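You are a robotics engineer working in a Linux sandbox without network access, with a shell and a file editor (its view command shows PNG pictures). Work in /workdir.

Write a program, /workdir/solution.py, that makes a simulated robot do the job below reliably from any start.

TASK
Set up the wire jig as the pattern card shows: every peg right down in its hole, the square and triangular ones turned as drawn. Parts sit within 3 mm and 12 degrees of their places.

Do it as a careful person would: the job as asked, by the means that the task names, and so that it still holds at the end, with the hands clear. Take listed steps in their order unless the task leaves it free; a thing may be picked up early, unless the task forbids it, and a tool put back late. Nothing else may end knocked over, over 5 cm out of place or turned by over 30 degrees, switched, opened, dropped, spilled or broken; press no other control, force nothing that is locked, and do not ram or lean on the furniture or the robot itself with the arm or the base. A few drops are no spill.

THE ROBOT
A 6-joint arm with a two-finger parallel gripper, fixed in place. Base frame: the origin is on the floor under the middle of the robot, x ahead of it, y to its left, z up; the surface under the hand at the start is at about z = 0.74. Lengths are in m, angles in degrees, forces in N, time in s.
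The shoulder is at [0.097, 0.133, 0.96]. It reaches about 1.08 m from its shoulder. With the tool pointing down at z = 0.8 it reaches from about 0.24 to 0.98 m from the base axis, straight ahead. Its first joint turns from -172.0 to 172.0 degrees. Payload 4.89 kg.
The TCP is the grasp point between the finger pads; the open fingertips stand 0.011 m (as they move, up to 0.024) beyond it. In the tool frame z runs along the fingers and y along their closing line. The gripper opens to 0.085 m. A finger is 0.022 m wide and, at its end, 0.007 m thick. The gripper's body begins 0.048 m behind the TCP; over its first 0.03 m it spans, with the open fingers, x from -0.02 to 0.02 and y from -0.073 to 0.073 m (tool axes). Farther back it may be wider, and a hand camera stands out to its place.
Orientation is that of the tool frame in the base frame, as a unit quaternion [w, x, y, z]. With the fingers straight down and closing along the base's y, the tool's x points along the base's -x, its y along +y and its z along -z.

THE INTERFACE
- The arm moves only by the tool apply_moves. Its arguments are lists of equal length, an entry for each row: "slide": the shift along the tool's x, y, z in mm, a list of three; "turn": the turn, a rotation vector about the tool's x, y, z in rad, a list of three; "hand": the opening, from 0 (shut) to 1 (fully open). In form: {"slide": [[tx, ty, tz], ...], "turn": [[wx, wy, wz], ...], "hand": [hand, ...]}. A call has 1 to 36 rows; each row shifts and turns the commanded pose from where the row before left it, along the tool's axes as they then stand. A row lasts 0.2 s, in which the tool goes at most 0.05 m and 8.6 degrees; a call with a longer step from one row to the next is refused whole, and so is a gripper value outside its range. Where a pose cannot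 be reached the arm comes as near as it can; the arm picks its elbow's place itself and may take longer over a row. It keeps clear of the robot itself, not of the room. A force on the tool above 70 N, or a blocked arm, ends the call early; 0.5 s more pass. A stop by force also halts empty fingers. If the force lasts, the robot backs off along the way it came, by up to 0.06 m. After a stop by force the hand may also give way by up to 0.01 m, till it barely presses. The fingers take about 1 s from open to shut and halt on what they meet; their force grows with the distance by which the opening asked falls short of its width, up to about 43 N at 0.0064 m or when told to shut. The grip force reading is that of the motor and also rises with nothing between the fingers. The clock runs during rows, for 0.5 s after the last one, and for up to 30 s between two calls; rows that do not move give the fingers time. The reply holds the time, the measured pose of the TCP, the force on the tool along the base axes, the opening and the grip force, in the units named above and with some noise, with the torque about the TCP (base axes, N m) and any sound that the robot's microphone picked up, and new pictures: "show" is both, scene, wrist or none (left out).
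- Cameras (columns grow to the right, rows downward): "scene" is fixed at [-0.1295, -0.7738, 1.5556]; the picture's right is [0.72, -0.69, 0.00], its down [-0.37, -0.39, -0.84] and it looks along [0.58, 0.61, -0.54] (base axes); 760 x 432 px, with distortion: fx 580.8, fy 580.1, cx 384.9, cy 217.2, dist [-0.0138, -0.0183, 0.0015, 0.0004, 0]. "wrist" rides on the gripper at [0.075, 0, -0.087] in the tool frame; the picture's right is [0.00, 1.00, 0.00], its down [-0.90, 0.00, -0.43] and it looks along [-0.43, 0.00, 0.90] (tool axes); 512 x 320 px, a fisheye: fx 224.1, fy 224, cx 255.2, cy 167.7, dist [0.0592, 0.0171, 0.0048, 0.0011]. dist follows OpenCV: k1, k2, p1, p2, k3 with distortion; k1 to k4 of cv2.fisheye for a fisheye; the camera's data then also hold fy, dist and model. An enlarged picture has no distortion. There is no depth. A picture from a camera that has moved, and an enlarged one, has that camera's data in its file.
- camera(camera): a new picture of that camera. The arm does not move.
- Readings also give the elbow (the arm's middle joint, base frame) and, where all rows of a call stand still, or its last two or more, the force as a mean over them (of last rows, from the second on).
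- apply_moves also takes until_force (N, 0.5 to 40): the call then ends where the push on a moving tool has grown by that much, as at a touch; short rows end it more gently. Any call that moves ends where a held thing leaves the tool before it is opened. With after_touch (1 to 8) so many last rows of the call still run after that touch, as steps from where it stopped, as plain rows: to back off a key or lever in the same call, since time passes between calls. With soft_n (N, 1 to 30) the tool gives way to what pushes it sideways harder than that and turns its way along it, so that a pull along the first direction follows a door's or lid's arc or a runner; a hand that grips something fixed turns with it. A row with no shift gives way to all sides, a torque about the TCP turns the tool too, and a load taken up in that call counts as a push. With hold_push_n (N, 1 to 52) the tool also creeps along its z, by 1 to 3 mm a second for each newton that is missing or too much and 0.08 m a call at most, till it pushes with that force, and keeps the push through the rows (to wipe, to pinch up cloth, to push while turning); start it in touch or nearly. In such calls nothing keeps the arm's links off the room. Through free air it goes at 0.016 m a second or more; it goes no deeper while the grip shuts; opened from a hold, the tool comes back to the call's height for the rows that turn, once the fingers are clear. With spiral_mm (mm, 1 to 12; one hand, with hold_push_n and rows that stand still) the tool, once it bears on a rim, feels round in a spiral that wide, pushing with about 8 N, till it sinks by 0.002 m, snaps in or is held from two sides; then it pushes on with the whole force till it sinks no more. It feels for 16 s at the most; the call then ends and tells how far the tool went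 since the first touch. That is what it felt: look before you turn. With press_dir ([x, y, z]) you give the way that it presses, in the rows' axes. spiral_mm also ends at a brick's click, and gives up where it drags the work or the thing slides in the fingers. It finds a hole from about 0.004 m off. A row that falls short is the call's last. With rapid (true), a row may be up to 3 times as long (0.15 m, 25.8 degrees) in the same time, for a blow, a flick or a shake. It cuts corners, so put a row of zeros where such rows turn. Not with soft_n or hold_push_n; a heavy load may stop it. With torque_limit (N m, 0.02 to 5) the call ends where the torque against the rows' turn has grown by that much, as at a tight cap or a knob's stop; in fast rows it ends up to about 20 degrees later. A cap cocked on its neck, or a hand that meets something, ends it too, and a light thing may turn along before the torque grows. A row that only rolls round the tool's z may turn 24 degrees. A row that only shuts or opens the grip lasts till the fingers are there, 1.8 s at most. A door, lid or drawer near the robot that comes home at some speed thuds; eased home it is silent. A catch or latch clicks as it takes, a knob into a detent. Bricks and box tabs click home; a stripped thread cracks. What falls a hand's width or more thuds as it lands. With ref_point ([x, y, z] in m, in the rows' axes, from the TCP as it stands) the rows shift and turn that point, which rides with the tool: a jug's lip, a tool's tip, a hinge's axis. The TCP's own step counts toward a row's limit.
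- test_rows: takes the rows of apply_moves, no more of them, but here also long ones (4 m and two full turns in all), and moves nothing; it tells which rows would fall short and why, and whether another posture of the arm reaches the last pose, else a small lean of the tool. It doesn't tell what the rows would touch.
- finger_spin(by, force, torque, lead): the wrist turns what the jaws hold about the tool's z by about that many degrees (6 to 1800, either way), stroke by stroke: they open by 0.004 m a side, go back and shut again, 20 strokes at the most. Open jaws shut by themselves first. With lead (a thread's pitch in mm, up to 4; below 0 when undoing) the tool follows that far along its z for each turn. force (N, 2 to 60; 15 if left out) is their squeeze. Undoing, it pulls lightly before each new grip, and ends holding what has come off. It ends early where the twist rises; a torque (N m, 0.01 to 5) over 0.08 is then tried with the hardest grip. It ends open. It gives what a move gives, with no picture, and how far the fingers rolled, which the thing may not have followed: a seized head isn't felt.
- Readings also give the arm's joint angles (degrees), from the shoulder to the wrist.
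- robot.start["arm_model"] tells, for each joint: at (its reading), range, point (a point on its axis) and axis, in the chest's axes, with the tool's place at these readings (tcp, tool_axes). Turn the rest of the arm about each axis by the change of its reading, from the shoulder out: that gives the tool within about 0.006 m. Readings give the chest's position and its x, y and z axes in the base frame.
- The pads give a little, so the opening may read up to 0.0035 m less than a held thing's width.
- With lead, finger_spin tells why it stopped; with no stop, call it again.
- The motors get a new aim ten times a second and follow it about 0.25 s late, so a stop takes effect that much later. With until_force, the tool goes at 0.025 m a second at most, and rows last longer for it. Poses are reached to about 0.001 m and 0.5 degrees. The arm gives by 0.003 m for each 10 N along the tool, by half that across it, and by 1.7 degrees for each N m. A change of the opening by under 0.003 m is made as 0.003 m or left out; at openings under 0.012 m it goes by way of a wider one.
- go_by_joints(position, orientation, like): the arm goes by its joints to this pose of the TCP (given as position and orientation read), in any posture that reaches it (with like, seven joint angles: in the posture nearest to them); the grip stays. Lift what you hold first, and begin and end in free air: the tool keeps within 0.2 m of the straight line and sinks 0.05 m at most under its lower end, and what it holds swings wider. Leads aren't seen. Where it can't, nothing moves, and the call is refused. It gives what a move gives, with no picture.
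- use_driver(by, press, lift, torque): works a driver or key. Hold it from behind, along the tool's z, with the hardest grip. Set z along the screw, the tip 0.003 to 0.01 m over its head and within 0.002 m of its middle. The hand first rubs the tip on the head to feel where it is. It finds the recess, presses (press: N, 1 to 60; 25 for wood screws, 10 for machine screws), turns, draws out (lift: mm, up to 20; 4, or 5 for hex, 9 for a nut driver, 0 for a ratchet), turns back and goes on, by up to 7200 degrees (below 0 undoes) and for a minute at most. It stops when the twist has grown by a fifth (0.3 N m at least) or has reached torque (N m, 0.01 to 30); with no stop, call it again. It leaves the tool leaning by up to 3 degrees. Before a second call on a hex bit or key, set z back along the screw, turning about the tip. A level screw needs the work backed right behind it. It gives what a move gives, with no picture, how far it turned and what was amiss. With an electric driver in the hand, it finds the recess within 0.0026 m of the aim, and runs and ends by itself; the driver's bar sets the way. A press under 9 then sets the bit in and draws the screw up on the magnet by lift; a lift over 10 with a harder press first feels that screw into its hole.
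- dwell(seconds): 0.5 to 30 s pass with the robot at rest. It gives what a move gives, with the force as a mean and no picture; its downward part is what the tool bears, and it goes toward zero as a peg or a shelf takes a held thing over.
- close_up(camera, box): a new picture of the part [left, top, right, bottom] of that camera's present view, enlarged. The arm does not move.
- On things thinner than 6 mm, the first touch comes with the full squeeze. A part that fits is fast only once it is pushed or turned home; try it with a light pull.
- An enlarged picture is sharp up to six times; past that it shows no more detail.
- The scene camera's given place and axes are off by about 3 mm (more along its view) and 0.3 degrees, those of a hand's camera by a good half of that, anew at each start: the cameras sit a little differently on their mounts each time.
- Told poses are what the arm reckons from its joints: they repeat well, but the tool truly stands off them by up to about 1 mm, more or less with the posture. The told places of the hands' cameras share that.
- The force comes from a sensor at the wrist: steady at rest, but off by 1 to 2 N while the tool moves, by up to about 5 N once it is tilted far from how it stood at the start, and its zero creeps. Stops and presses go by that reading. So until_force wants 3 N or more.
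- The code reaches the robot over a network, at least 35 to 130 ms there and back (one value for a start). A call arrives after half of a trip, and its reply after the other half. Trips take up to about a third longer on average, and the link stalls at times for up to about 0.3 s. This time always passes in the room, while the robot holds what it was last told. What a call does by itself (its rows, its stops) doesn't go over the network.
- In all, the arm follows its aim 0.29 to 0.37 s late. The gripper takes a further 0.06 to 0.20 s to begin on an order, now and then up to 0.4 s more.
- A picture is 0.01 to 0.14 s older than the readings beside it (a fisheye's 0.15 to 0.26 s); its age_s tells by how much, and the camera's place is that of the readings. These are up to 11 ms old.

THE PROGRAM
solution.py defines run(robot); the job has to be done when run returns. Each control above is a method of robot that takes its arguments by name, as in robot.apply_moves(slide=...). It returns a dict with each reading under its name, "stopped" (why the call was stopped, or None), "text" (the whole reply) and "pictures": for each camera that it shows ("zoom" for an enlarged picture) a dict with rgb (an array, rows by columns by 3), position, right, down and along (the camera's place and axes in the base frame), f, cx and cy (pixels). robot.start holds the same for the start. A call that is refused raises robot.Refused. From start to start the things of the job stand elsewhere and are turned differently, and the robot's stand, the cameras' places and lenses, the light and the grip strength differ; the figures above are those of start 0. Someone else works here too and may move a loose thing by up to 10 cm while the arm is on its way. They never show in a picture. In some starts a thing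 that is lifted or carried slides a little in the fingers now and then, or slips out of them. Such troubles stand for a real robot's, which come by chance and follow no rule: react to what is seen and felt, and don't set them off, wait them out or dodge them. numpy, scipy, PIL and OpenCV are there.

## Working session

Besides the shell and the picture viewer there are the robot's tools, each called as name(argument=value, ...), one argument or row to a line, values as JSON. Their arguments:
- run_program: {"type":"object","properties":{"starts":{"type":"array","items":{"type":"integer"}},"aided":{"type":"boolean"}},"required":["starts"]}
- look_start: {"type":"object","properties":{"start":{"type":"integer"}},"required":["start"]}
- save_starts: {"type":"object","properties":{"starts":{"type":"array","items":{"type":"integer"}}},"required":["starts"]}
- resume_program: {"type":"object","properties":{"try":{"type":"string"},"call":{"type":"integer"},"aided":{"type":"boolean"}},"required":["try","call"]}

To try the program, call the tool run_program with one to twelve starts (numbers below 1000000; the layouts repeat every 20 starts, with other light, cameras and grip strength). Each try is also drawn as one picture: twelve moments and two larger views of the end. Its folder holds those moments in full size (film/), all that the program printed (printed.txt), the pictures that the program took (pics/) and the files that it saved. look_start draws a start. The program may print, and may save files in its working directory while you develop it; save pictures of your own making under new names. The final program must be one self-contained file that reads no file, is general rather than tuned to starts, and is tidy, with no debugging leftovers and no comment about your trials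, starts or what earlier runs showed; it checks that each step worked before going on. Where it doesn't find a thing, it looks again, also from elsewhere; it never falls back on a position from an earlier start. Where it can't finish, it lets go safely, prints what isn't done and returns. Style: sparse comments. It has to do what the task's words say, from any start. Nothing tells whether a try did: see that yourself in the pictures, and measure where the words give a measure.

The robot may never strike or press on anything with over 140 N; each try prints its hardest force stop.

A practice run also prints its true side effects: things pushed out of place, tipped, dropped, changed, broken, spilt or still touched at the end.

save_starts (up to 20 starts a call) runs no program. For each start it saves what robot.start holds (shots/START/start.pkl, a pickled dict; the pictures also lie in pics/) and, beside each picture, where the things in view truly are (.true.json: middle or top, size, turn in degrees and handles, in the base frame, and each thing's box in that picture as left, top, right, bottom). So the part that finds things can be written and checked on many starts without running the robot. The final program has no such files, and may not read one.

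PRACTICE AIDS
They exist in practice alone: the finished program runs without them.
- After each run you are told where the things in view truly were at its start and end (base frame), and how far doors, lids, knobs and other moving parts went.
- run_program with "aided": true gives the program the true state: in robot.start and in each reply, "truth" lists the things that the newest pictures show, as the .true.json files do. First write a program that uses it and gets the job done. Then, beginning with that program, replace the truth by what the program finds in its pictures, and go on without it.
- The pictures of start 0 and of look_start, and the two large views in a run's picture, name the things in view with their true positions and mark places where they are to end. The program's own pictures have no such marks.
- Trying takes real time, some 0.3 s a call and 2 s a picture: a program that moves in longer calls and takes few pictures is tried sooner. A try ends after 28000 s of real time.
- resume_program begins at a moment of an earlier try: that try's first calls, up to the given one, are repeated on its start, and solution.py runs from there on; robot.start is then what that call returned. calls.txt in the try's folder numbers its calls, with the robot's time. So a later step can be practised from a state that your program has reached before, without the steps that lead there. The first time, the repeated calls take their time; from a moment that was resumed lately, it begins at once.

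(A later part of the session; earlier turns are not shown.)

run_program(
  starts=[1110,1111,1112,1113,1114,1115,1116,1117,1118,1119],
)

```text
start 1110: the program ran to its end; ended at 482 s after 371 calls; force stops 0; side effects: none; picture: runs/043_start1110/film.png
truly, at the start (base frame, m): large round peg middle [0.625, -0.26, 0.769], turned -90.0 degrees; medium round peg middle [0.625, 0.13, 0.769], turned -90.0 degrees; medium round peg middle [0.737, -0.199, 0.767], turned -3.0 degrees; medium round peg middle [0.57, 0.23, 0.769], turned -90.0 degrees; square peg middle [0.57, 0.13, 0.769], turned -45.0 degrees; square peg middle [0.621, -0.355, 0.767], turned 124.0 degrees; triangular peg middle [0.622, 0.179, 0.769], turned -60.0 degrees; small round peg middle [0.57, -0.21, 0.769], turned -90.0 degrees; small round peg middle [0.68, 0.13, 0.769], turned -90.0 degrees; small round peg middle [0.57, -0.26, 0.769], turned -90.0 degrees; small round peg middle [0.57, 0.18, 0.769], turned -90.0 degrees; small round peg middle [0.68, -0.26, 0.769], turned -90.0 degrees; small round peg middle [0.625, 0.23, 0.769], turned -90.0 degrees; steel peg plate middle [0.625, -0.04, 0.76], turned -90.0 degrees; grey project board middle [0.625, -0.04, 0.752], turned -90.0 degrees; pattern card middle [0.899, -0.028, 0.873], turned -90.0 degrees
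truly, at the end (base frame, m): large round peg middle [0.625, -0.04, 0.773], turned -90.0 degrees; medium round peg middle [0.679, -0.04, 0.773], turned -59.0 degrees; medium round peg middle [0.607, -0.094, 0.773], turned 0.0 degrees; medium round peg middle [0.607, 0.014, 0.773], turned -90.0 degrees; square peg middle [0.661, -0.004, 0.773], turned -90.0 degrees; square peg middle [0.661, -0.076, 0.773], turned 89.0 degrees; triangular peg middle [0.568, -0.04, 0.773], turned -89.0 degrees; small round peg middle [0.571, -0.076, 0.773], turned -60.0 degrees; small round peg middle [0.571, -0.004, 0.773], turned -120.0 degrees; small round peg middle [0.643, -0.112, 0.773], turned -90.0 degrees; small round peg middle [0.679, 0.032, 0.773], turned -90.0 degrees; small round peg middle [0.679, -0.112, 0.773], turned -90.0 degrees; small round peg middle [0.643, 0.032, 0.773], turned -90.0 degrees; steel peg plate middle [0.625, -0.04, 0.76], turned -90.0 degrees; grey project board middle [0.625, -0.04, 0.752], turned -90.0 degrees; pattern card middle [0.899, -0.028, 0.873], turned -90.0 degrees
Setback: the medium round peg is not where it was seen
All 13 pegs are in their holes.

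start 1111: the program ran to its end; ended at 449 s after 340 calls; force stops 0; side effects: none; picture: runs/043_start1111/film.png
truly, at the start (base frame, m): large round peg middle [0.625, -0.26, 0.769], turned -90.0 degrees; medium round peg middle [0.625, 0.13, 0.769], turned -90.0 degrees; medium round peg middle [0.775, -0.232, 0.767], turned -149.0 degrees; medium round peg middle [0.57, 0.23, 0.769], turned -90.0 degrees; square peg middle [0.57, 0.13, 0.769], turned -45.0 degrees; square peg middle [0.662, -0.387, 0.767], turned -176.0 degrees; triangular peg middle [0.622, 0.178, 0.769], turned -60.0 degrees; small round peg middle [0.604, -0.174, 0.767], turned -90.0 degrees; small round peg middle [0.68, 0.13, 0.769], turned -90.0 degrees; small round peg middle [0.57, -0.26, 0.769], turned -90.0 degrees; small round peg middle [0.57, 0.18, 0.769], turned -90.0 degrees; small round peg middle [0.68, -0.26, 0.769], turned -90.0 degrees; small round peg middle [0.625, 0.23, 0.769], turned -90.0 degrees; steel peg plate middle [0.625, -0.04, 0.76], turned -90.0 degrees; grey project board middle [0.625, -0.04, 0.752], turned -90.0 degrees
truly, at the end (base frame, m): large round peg middle [0.625, -0.041, 0.773], turned -90.0 degrees; medium round peg middle [0.607, -0.094, 0.773], turned -59.0 degrees; medium round peg middle [0.679, -0.041, 0.773], turned -148.0 degrees; medium round peg middle [0.607, 0.013, 0.773], turned -90.0 degrees; square peg middle [0.661, -0.005, 0.773], turned -90.0 degrees; square peg middle [0.661, -0.076, 0.773], turned -89.0 degrees; triangular peg middle [0.568, -0.04, 0.773], turned -90.0 degrees; small round peg middle [0.643, -0.112, 0.773], turned 0.0 degrees; small round peg middle [0.571, -0.004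, 0.773], turned -120.0 degrees; small round peg middle [0.679, -0.112, 0.773], turned -90.0 degrees; small round peg middle [0.679, 0.031, 0.773], turned -89.0 degrees; small round peg middle [0.571, -0.076, 0.773], turned -60.0 degrees; small round peg middle [0.643, 0.031, 0.773], turned -90.0 degrees; steel peg plate middle [0.625, -0.04, 0.76], turned -90.0 degrees; grey project board middle [0.625, -0.04, 0.752], turned -90.0 degrees; pattern card middle [0.897, -0.04, 0.873], turned -90.0 degrees
All 13 pegs are in their holes.

start 1112: the program ran to its end; ended at 435 s after 339 calls; force stops 0; side effects: none; picture: runs/043_start1112/film.png
truly, at the start (base frame, m): large round peg middle [0.675, -0.36, 0.769], turned -90.0 degrees; medium round peg middle [0.675, 0.03, 0.769], turned -90.0 degrees; medium round peg middle [0.754, -0.278, 0.767], turned 135.0 degrees; medium round peg middle [0.62, 0.13, 0.769], turned -90.0 degrees; square peg middle [0.62, 0.03, 0.769], turned -45.0 degrees; square peg middle [0.71, -0.474, 0.767], turned -20.0 degrees; triangular peg middle [0.672, 0.079, 0.769], turned -60.0 degrees; small round peg middle [0.624, -0.266, 0.767], turned 32.0 degrees; small round peg middle [0.73, 0.03, 0.769], turned -90.0 degrees; small round peg middle [0.62, -0.36, 0.769], turned -90.0 degrees; small round peg middle [0.62, 0.08, 0.769], turned -90.0 degrees; small round peg middle [0.73, -0.36, 0.769], turned -90.0 degrees; small round peg middle [0.675, 0.13, 0.769], turned -90.0 degrees
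truly, at the end (base frame, m): large round peg middle [0.675, -0.139, 0.773], turned -90.0 degrees; medium round peg middle [0.729, -0.139, 0.773], turned -90.0 degrees; medium round peg middle [0.657, -0.193, 0.773], turned 58.0 degrees; medium round peg middle [0.657, -0.086, 0.773], turned -90.0 degrees; square peg middle [0.711, -0.103, 0.773], turned -90.0 degrees; square peg middle [0.711, -0.176, 0.773], turned 0.0 degrees; triangular peg middle [0.618, -0.14, 0.773], turned -89.0 degrees; small round peg middle [0.693, -0.212, 0.773], turned 106.0 degrees; small round peg middle [0.621, -0.104, 0.773], turned -120.0 degrees; small round peg middle [0.729, -0.212, 0.773], turned -90.0 degrees; small round peg middle [0.729, -0.067, 0.773], turned -90.0 degrees; small round peg middle [0.621, -0.175, 0.773], turned -60.0 degrees; small round peg middle [0.693, -0.068, 0.773], turned -90.0 degrees; steel peg plate middle [0.675, -0.14, 0.76], turned -90.0 degrees; grey project board middle [0.675, -0.14, 0.752], turned -90.0 degrees; pattern card middle [0.947, -0.14, 0.873], turned -90.0 degrees
All 13 pegs are in their holes.

start 1113: the program ran to its end; ended at 529 s after 389 calls; force stops 0; side effects: none; picture: runs/043_start1113/film.png
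truly, at the start (base frame, m): large round peg middle [0.625, -0.26, 0.769], turned -90.0 degrees; medium round peg middle [0.625, 0.13, 0.769], turned -90.0 degrees; medium round peg middle [0.726, -0.177, 0.767], turned -139.0 degrees; medium round peg middle [0.57, 0.23, 0.769], turned -90.0 degrees; square peg middle [0.574, 0.074, 0.76], turned 174.0 degrees; square peg middle [0.631, -0.345, 0.767], turned 116.0 degrees; triangular peg middle [0.622, 0.179, 0.769], turned -60.0 degrees; small round peg middle [0.57, -0.21, 0.769], turned -90.0 degrees; small round peg middle [0.68, 0.13, 0.769], turned -90.0 degrees; small round peg middle [0.57, -0.26, 0.769], turned -90.0 degrees; small round peg middle [0.57, 0.18, 0.769], turned -90.0 degrees; small round peg middle [0.68, -0.26, 0.769], turned -90.0 degrees; small round peg middle [0.625, 0.23, 0.769], turned -90.0 degrees; steel peg plate middle [0.625, -0.04, 0.76], turned -90.0 degrees; grey project board middle [0.625, -0.04, 0.752], turned -90.0 degrees
truly, at the end (base frame, m): large round peg middle [0.625, -0.04, 0.773], turned -90.0 degrees; medium round peg middle [0.607, -0.094, 0.773], turned -88.0 degrees; medium round peg middle [0.679, -0.04, 0.773], turned -139.0 degrees; medium round peg middle [0.607, 0.014, 0.773], turned -90.0 degrees; square peg middle [0.661, -0.004, 0.773], turned -90.0 degrees; square peg middle [0.661, -0.076, 0.773], turned 90.0 degrees; triangular peg middle [0.567, -0.04, 0.773], turned -90.0 degrees; small round peg middle [0.571, -0.076, 0.773], turned -60.0 degrees; small round peg middle [0.571, -0.004, 0.773], turned -120.0 degrees; small round peg middle [0.643, -0.112, 0.773], turned -90.0 degrees; small round peg middle [0.679, 0.032, 0.773],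 turned -90.0 degrees; small round peg middle [0.679, -0.112, 0.773], turned -89.0 degrees; small round peg middle [0.643, 0.032, 0.773], turned -90.0 degrees; steel peg plate middle [0.625, -0.04, 0.76], turned -90.0 degrees; grey project board middle [0.625, -0.04, 0.752], turned -90.0 degrees; pattern card middle [0.899, -0.035, 0.873], turned -90.0 degrees
Setback: the peg has left the fingers
All 13 pegs are in their holes.

start 1114: the program ran to its end; ended at 456 s after 341 calls; force stops 0; side effects: none; picture: runs/043_start1114/film.png
truly, at the start (base frame, m): large round peg middle [0.675, -0.21, 0.769], turned -90.0 degrees; medium round peg middle [0.675, 0.18, 0.769], turned -90.0 degrees; medium round peg middle [0.825, -0.176, 0.767], turned 15.0 degrees; medium round peg middle [0.62, 0.28, 0.769], turned -90.0 degrees; square peg middle [0.62, 0.18, 0.769], turned -45.0 degrees; square peg middle [0.685, -0.33, 0.767], turned -118.0 degrees; triangular peg middle [0.672, 0.228, 0.769], turned -60.0 degrees; small round peg middle [0.651, -0.127, 0.767], turned 52.0 degrees; small round peg middle [0.73, 0.18, 0.769], turned -90.0 degrees; small round peg middle [0.62, -0.21, 0.769], turned -90.0 degrees; small round peg middle [0.62, 0.23, 0.769], turned -90.0 degrees; small round peg middle [0.73, -0.21, 0.769], turned -90.0 degrees; small round peg middle [0.675, 0.28, 0.769], turned -90.0 degrees
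truly, at the end (base frame, m): large round peg middle [0.675, 0.01, 0.773], turned -90.0 degrees; medium round peg middle [0.657, -0.044, 0.773], turned -60.0 degrees; medium round peg middle [0.729, 0.01, 0.773], turned 14.0 degrees; medium round peg middle [0.657, 0.064, 0.773], turned -90.0 degrees; square peg middle [0.711, 0.046, 0.773], turned -90.0 degrees; square peg middle [0.711, -0.026, 0.773], turned -90.0 degrees; triangular peg middle [0.617, 0.01, 0.773], turned -90.0 degrees; small round peg middle [0.693, -0.062, 0.773], turned 143.0 degrees; small round peg middle [0.621, 0.046, 0.773], turned -120.0 degrees; small round peg middle [0.729, -0.062, 0.773], turned -90.0 degrees; small round peg middle [0.729, 0.082, 0.773], turned -90.0 degrees; small round peg middle [0.621, -0.026, 0.773], turned -60.0 degrees; small round peg middle [0.693, 0.082, 0.773], turned -90.0 degrees; steel peg plate middle [0.675, 0.01, 0.76], turned -90.0 degrees; grey project board middle [0.675, 0.01, 0.752], turned -90.0 degrees; pattern card middle [0.947, 0.01, 0.873], turned -90.0 degrees
All 13 pegs are in their holes.

start 1115: the program ran to its end; ended at 473 s after 364 calls; force stops 0; side effects: none; picture: runs/043_start1115/film.png
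truly, at the start (base frame, m): large round peg middle [0.725, -0.31, 0.769], turned -90.0 degrees; medium round peg middle [0.725, 0.08, 0.769], turned -90.0 degrees; medium round peg middle [0.849, -0.231, 0.767], turned 158.0 degrees; medium round peg middle [0.67, 0.18, 0.769], turned -90.0 degrees; square peg middle [0.673, 0.03, 0.76], turned 11.0 degrees; square peg middle [0.725, -0.36, 0.769], turned -45.0 degrees; triangular peg middle [0.722, 0.129, 0.769], turned -60.0 degrees; small round peg middle [0.67, -0.26, 0.769], turned -90.0 degrees; small round peg middle [0.78, 0.08, 0.769], turned -90.0 degrees; small round peg middle [0.67, -0.31, 0.769], turned -90.0 degrees; small round peg middle [0.67, 0.13, 0.769], turned -90.0 degrees; small round peg middle [0.78, -0.31, 0.769], turned -90.0 degrees; small round peg middle [0.725, 0.18, 0.769], turned -90.0 degrees
truly, at the end (base frame, m): large round peg middle [0.725, -0.09, 0.773], turned -45.0 degrees; medium round peg middle [0.707, -0.143, 0.773], turned -60.0 degrees; medium round peg middle [0.779, -0.089, 0.773], turned 158.0 degrees; medium round peg middle [0.707, -0.036, 0.773], turned -90.0 degrees; square peg middle [0.761, -0.054, 0.773], turned 91.0 degrees; square peg middle [0.761, -0.126, 0.773], turned 0.0 degrees; triangular peg middle [0.668, -0.09, 0.773], turned -90.0 degrees; small round peg middle [0.671, -0.126, 0.773], turned -60.0 degrees; small round peg middle [0.671, -0.054, 0.773], turned -120.0 degrees; small round peg middle [0.743, -0.162, 0.773], turned -90.0 degrees; small round peg middle [0.779, -0.018, 0.773], turned -90.0 degrees; small round peg middle [0.779, -0.162, 0.773], turned -89.0 degrees; small round peg middle [0.743, -0.018, 0.773], turned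 -90.0 degrees; steel peg plate middle [0.725, -0.09, 0.76], turned -90.0 degrees; grey project board middle [0.725, -0.09, 0.752], turned -90.0 degrees; pattern card middle [1.0, -0.112, 0.873], turned -90.0 degrees
All 13 pegs are in their holes.

start 1116: the program ran to its end; ended at 528 s after 370 calls; force stops 0; side effects: none; picture: runs/043_start1116/film.png
truly, at the start (base frame, m): large round peg middle [0.675, -0.31, 0.769], turned -90.0 degrees; medium round peg middle [0.675, 0.08, 0.769], turned -90.0 degrees; medium round peg middle [0.745, -0.212, 0.761], turned 179.0 degrees; medium round peg middle [0.62, 0.18, 0.769], turned -90.0 degrees; square peg middle [0.62, 0.08, 0.769], turned -45.0 degrees; square peg middle [0.675, -0.438, 0.767], turned -55.0 degrees; triangular peg middle [0.672, 0.129, 0.769], turned -60.0 degrees; small round peg middle [0.636, -0.225, 0.767], turned 67.0 degrees; small round peg middle [0.698, 0.036, 0.767], turned 106.0 degrees; small round peg middle [0.62, -0.31, 0.769], turned -90.0 degrees; small round peg middle [0.62, 0.13, 0.769], turned -90.0 degrees; small round peg middle [0.73, -0.31, 0.769], turned -90.0 degrees; small round peg middle [0.675, 0.18, 0.769], turned -90.0 degrees; steel peg plate middle [0.675, -0.09, 0.76], turned -90.0 degrees; grey project board middle [0.675, -0.09, 0.752], turned -90.0 degrees
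truly, at the end (base frame, m): large round peg middle [0.675, -0.09, 0.773], turned -90.0 degrees; medium round peg middle [0.729, -0.09, 0.773], turned -60.0 degrees; medium round peg middle [0.657, -0.144, 0.773], turned -168.0 degrees; medium round peg middle [0.657, -0.036, 0.773], turned -89.0 degrees; square peg middle [0.711, -0.054, 0.773], turned -89.0 degrees; square peg middle [0.711, -0.126, 0.773], turned -90.0 degrees; triangular peg middle [0.622, -0.092, 0.773], turned 31.0 degrees; small round peg middle [0.693, -0.162, 0.773], turned 157.0 degrees; small round peg middle [0.693, -0.018, 0.773], turned -179.0 degrees; small round peg middle [0.621, -0.126, 0.773], turned -60.0 degrees; small round peg middle [0.621, -0.054, 0.773], turned -120.0 degrees; small round peg middle [0.729, -0.162, 0.773], turned -90.0 degrees; small round peg middle [0.729, -0.018, 0.773], turned -90.0 degrees; steel peg plate middle [0.675, -0.09, 0.76], turned -90.0 degrees; grey project board middle [0.675, -0.09, 0.752], turned -90.0 degrees; pattern card middle [0.951, -0.061, 0.873], turned -90.0 degrees
All 13 pegs are in their holes.

start 1117: the program ran to its end; ended at 573 s after 422 calls; force stops 0; side effects: none; picture: runs/043_start1117/film.png
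truly, at the start (base frame, m): large round peg middle [0.675, -0.21, 0.769], turned -90.0 degrees; medium round peg middle [0.675, 0.18, 0.769], turned -90.0 degrees; medium round peg middle [0.776, -0.164, 0.761], turned -83.0 degrees; medium round peg middle [0.62, 0.28, 0.769], turned -90.0 degrees; square peg middle [0.62, 0.18, 0.769], turned -45.0 degrees; square peg middle [0.683, -0.329, 0.767], turned 156.0 degrees; triangular peg middle [0.672, 0.228, 0.769], turned -60.0 degrees; small round peg middle [0.648, -0.112, 0.758], turned 2.0 degrees; small round peg middle [0.73, 0.18, 0.769], turned -90.0 degrees; small round peg middle [0.62, -0.21, 0.769], turned -90.0 degrees; small round peg middle [0.62, 0.23, 0.769], turned -90.0 degrees; small round peg middle [0.73, -0.21, 0.769], turned -90.0 degrees; small round peg middle [0.675, 0.28, 0.769], turned -90.0 degrees; steel peg plate middle [0.675, 0.01, 0.76], turned -90.0 degrees; grey project board middle [0.675, 0.01, 0.752], turned -90.0 degrees
truly, at the end (base frame, m): large round peg middle [0.675, 0.01, 0.773], turned -90.0 degrees; medium round peg middle [0.729, 0.01, 0.773], turned -59.0 degrees; medium round peg middle [0.657, -0.044, 0.773], turned 16.0 degrees; medium round peg middle [0.657, 0.064, 0.773], turned -90.0 degrees; square peg middle [0.711, 0.046, 0.773], turned -90.0 degrees; square peg middle [0.711, -0.026, 0.773], turned -180.0 degrees; triangular peg middle [0.618, 0.01, 0.773], turned -89.0 degrees; small round peg middle [0.621, -0.026, 0.773], turned 63.0 degrees; small round peg middle [0.621, 0.046, 0.773], turned -120.0 degrees; small round peg middle [0.693, -0.062, 0.773], turned -89.0 degrees; small round peg middle [0.729, 0.082, 0.773], turned -89.0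 degrees; small round peg middle [0.729, -0.062, 0.773], turned -90.0 degrees; small round peg middle [0.693, 0.082, 0.773], turned -90.0 degrees; steel peg plate middle [0.675, 0.01, 0.76], turned -90.0 degrees; grey project board middle [0.675, 0.01, 0.752], turned -90.0 degrees; pattern card middle [0.949, 0.01, 0.873], turned -90.0 degrees
Setback: the medium round peg is not where it was seen
All 13 pegs are in their holes.

start 1118: the program ran to its end; ended at 509 s after 371 calls; force stops 0; side effects: none; picture: runs/043_start1118/film.png
truly, at the start (base frame, m): large round peg middle [0.675, -0.31, 0.769], turned -90.0 degrees; medium round peg middle [0.675, 0.08, 0.769], turned -90.0 degrees; medium round peg middle [0.805, -0.253, 0.767], turned -22.0 degrees; medium round peg middle [0.62, 0.18, 0.769], turned -90.0 degrees; square peg middle [0.62, 0.08, 0.769], turned -45.0 degrees; square peg middle [0.675, -0.36, 0.769], turned -45.0 degrees; triangular peg middle [0.672, 0.128, 0.769], turned -60.0 degrees; small round peg middle [0.651, -0.212, 0.767], turned 11.0 degrees; small round peg middle [0.708, 0.028, 0.758], turned 1.0 degrees; small round peg middle [0.62, -0.31, 0.769], turned -90.0 degrees; small round peg middle [0.62, 0.13, 0.769], turned -90.0 degrees; small round peg middle [0.73, -0.31, 0.769], turned -90.0 degrees; small round peg middle [0.675, 0.18, 0.769], turned -90.0 degrees; steel peg plate middle [0.675, -0.09, 0.76], turned -90.0 degrees
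truly, at the end (base frame, m): large round peg middle [0.675, -0.09, 0.773], turned -45.0 degrees; medium round peg middle [0.657, -0.144, 0.773], turned -60.0 degrees; medium round peg middle [0.729, -0.09, 0.773], turned -22.0 degrees; medium round peg middle [0.657, -0.036, 0.773], turned -90.0 degrees; square peg middle [0.711, -0.054, 0.773], turned -90.0 degrees; square peg middle [0.711, -0.126, 0.773], turned 0.0 degrees; triangular peg middle [0.618, -0.09, 0.773], turned -90.0 degrees; small round peg middle [0.693, -0.162, 0.773], turned 71.0 degrees; small round peg middle [0.621, -0.126, 0.773], turned 57.0 degrees; small round peg middle [0.729, -0.162, 0.773], turned -90.0 degrees; small round peg middle [0.729, -0.018, 0.773], turned -90.0 degrees; small round peg middle [0.621, -0.054, 0.773], turned -120.0 degrees; small round peg middle [0.693, -0.018, 0.773], turned -90.0 degrees; steel peg plate middle [0.675, -0.09, 0.76], turned -90.0 degrees; grey project board middle [0.675, -0.09, 0.752], turned -90.0 degrees; pattern card middle [0.947, -0.09, 0.873], turned -90.0 degrees
All 13 pegs are in their holes.

start 1119: the program ran to its end; ended at 415 s after 339 calls; force stops 0; side effects: none; picture: runs/043_start1119/film.png
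truly, at the start (base frame, m): large round peg middle [0.625, -0.26, 0.769], turned -90.0 degrees; medium round peg middle [0.625, 0.13, 0.769], turned -90.0 degrees; medium round peg middle [0.741, -0.181, 0.767], turned 136.0 degrees; medium round peg middle [0.57, 0.23, 0.769], turned -90.0 degrees; square peg middle [0.57, 0.13, 0.769], turned -45.0 degrees; square peg middle [0.643, -0.391, 0.767], turned -138.0 degrees; triangular peg middle [0.622, 0.179, 0.769], turned -60.0 degrees; small round peg middle [0.596, -0.178, 0.767], turned 147.0 degrees; small round peg middle [0.68, 0.13, 0.769], turned -90.0 degrees; small round peg middle [0.57, -0.26, 0.769], turned -90.0 degrees; small round peg middle [0.57, 0.18, 0.769], turned -90.0 degrees; small round peg middle [0.68, -0.26, 0.769], turned -90.0 degrees; small round peg middle [0.625, 0.23, 0.769], turned -90.0 degrees
truly, at the end (base frame, m): large round peg middle [0.625, -0.04, 0.773], turned -90.0 degrees; medium round peg middle [0.607, -0.094, 0.773], turned -60.0 degrees; medium round peg middle [0.679, -0.04, 0.773], turned 136.0 degrees; medium round peg middle [0.607, 0.014, 0.773], turned -90.0 degrees; square peg middle [0.661, -0.004, 0.773], turned -90.0 degrees; square peg middle [0.661, -0.076, 0.773], turned -90.0 degrees; triangular peg middle [0.568, -0.04, 0.773], turned -89.0 degrees; small round peg middle [0.643, -0.112, 0.773], turned 147.0 degrees; small round peg middle [0.571, -0.004, 0.773], turned -120.0 degrees; small round peg middle [0.679, -0.112, 0.773], turned -90.0 degrees; small round peg middle [0.679, 0.032, 0.773], turned -90.0 degrees; small round peg middle [0.571, -0.076, 0.773], turned -60.0 degrees; small round peg middle [0.643, 0.032, 0.773],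 turned -90.0 degrees; steel peg plate middle [0.625, -0.04, 0.76], turned -90.0 degrees; grey project board middle [0.625, -0.04, 0.752], turned -90.0 degrees; pattern card middle [0.897, -0.04, 0.873], turned -90.0 degrees
All 13 pegs are in their holes.
```

View /workdir/runs/042_start1107/film.png

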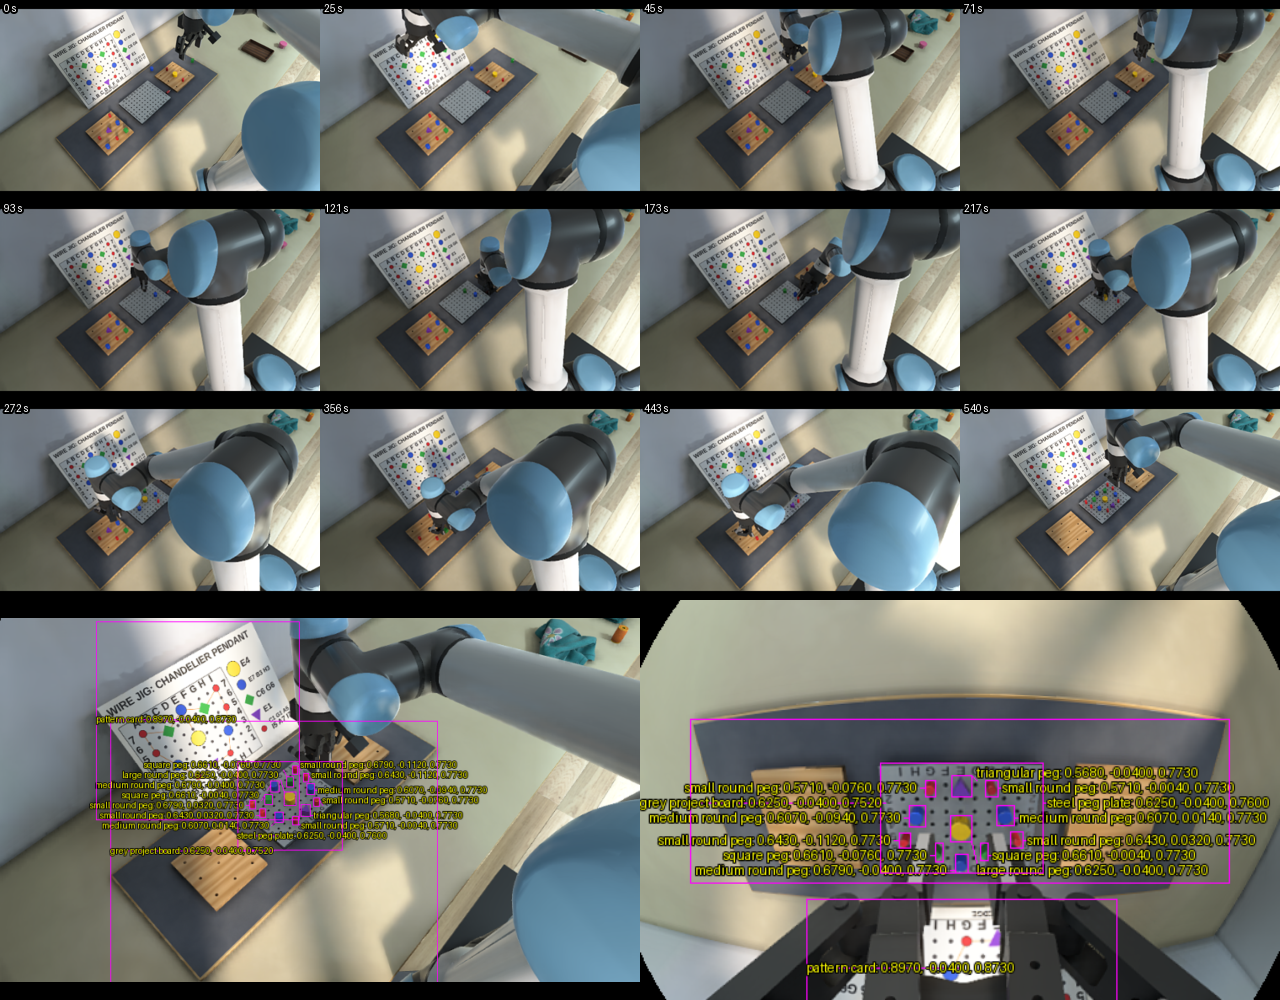

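```bash
cd /workdir; md5sum solution.py final_042.py; grep -c "# dbg" solution.py; tail -n 3 runs/04[23]_*/printed.txt | grep -v -E "^==>|^$" | sort | uniq -c
```

```text
59fb73d4daf7a5adff5de898b8b4c31f  solution.py
59fb73d4daf7a5adff5de898b8b4c31f  final_042.py
0
     20 All 13 pegs are in their holes.
      2 Setback: the medium round peg is not where it was seen
      1 Setback: the peg has left the fingers
```

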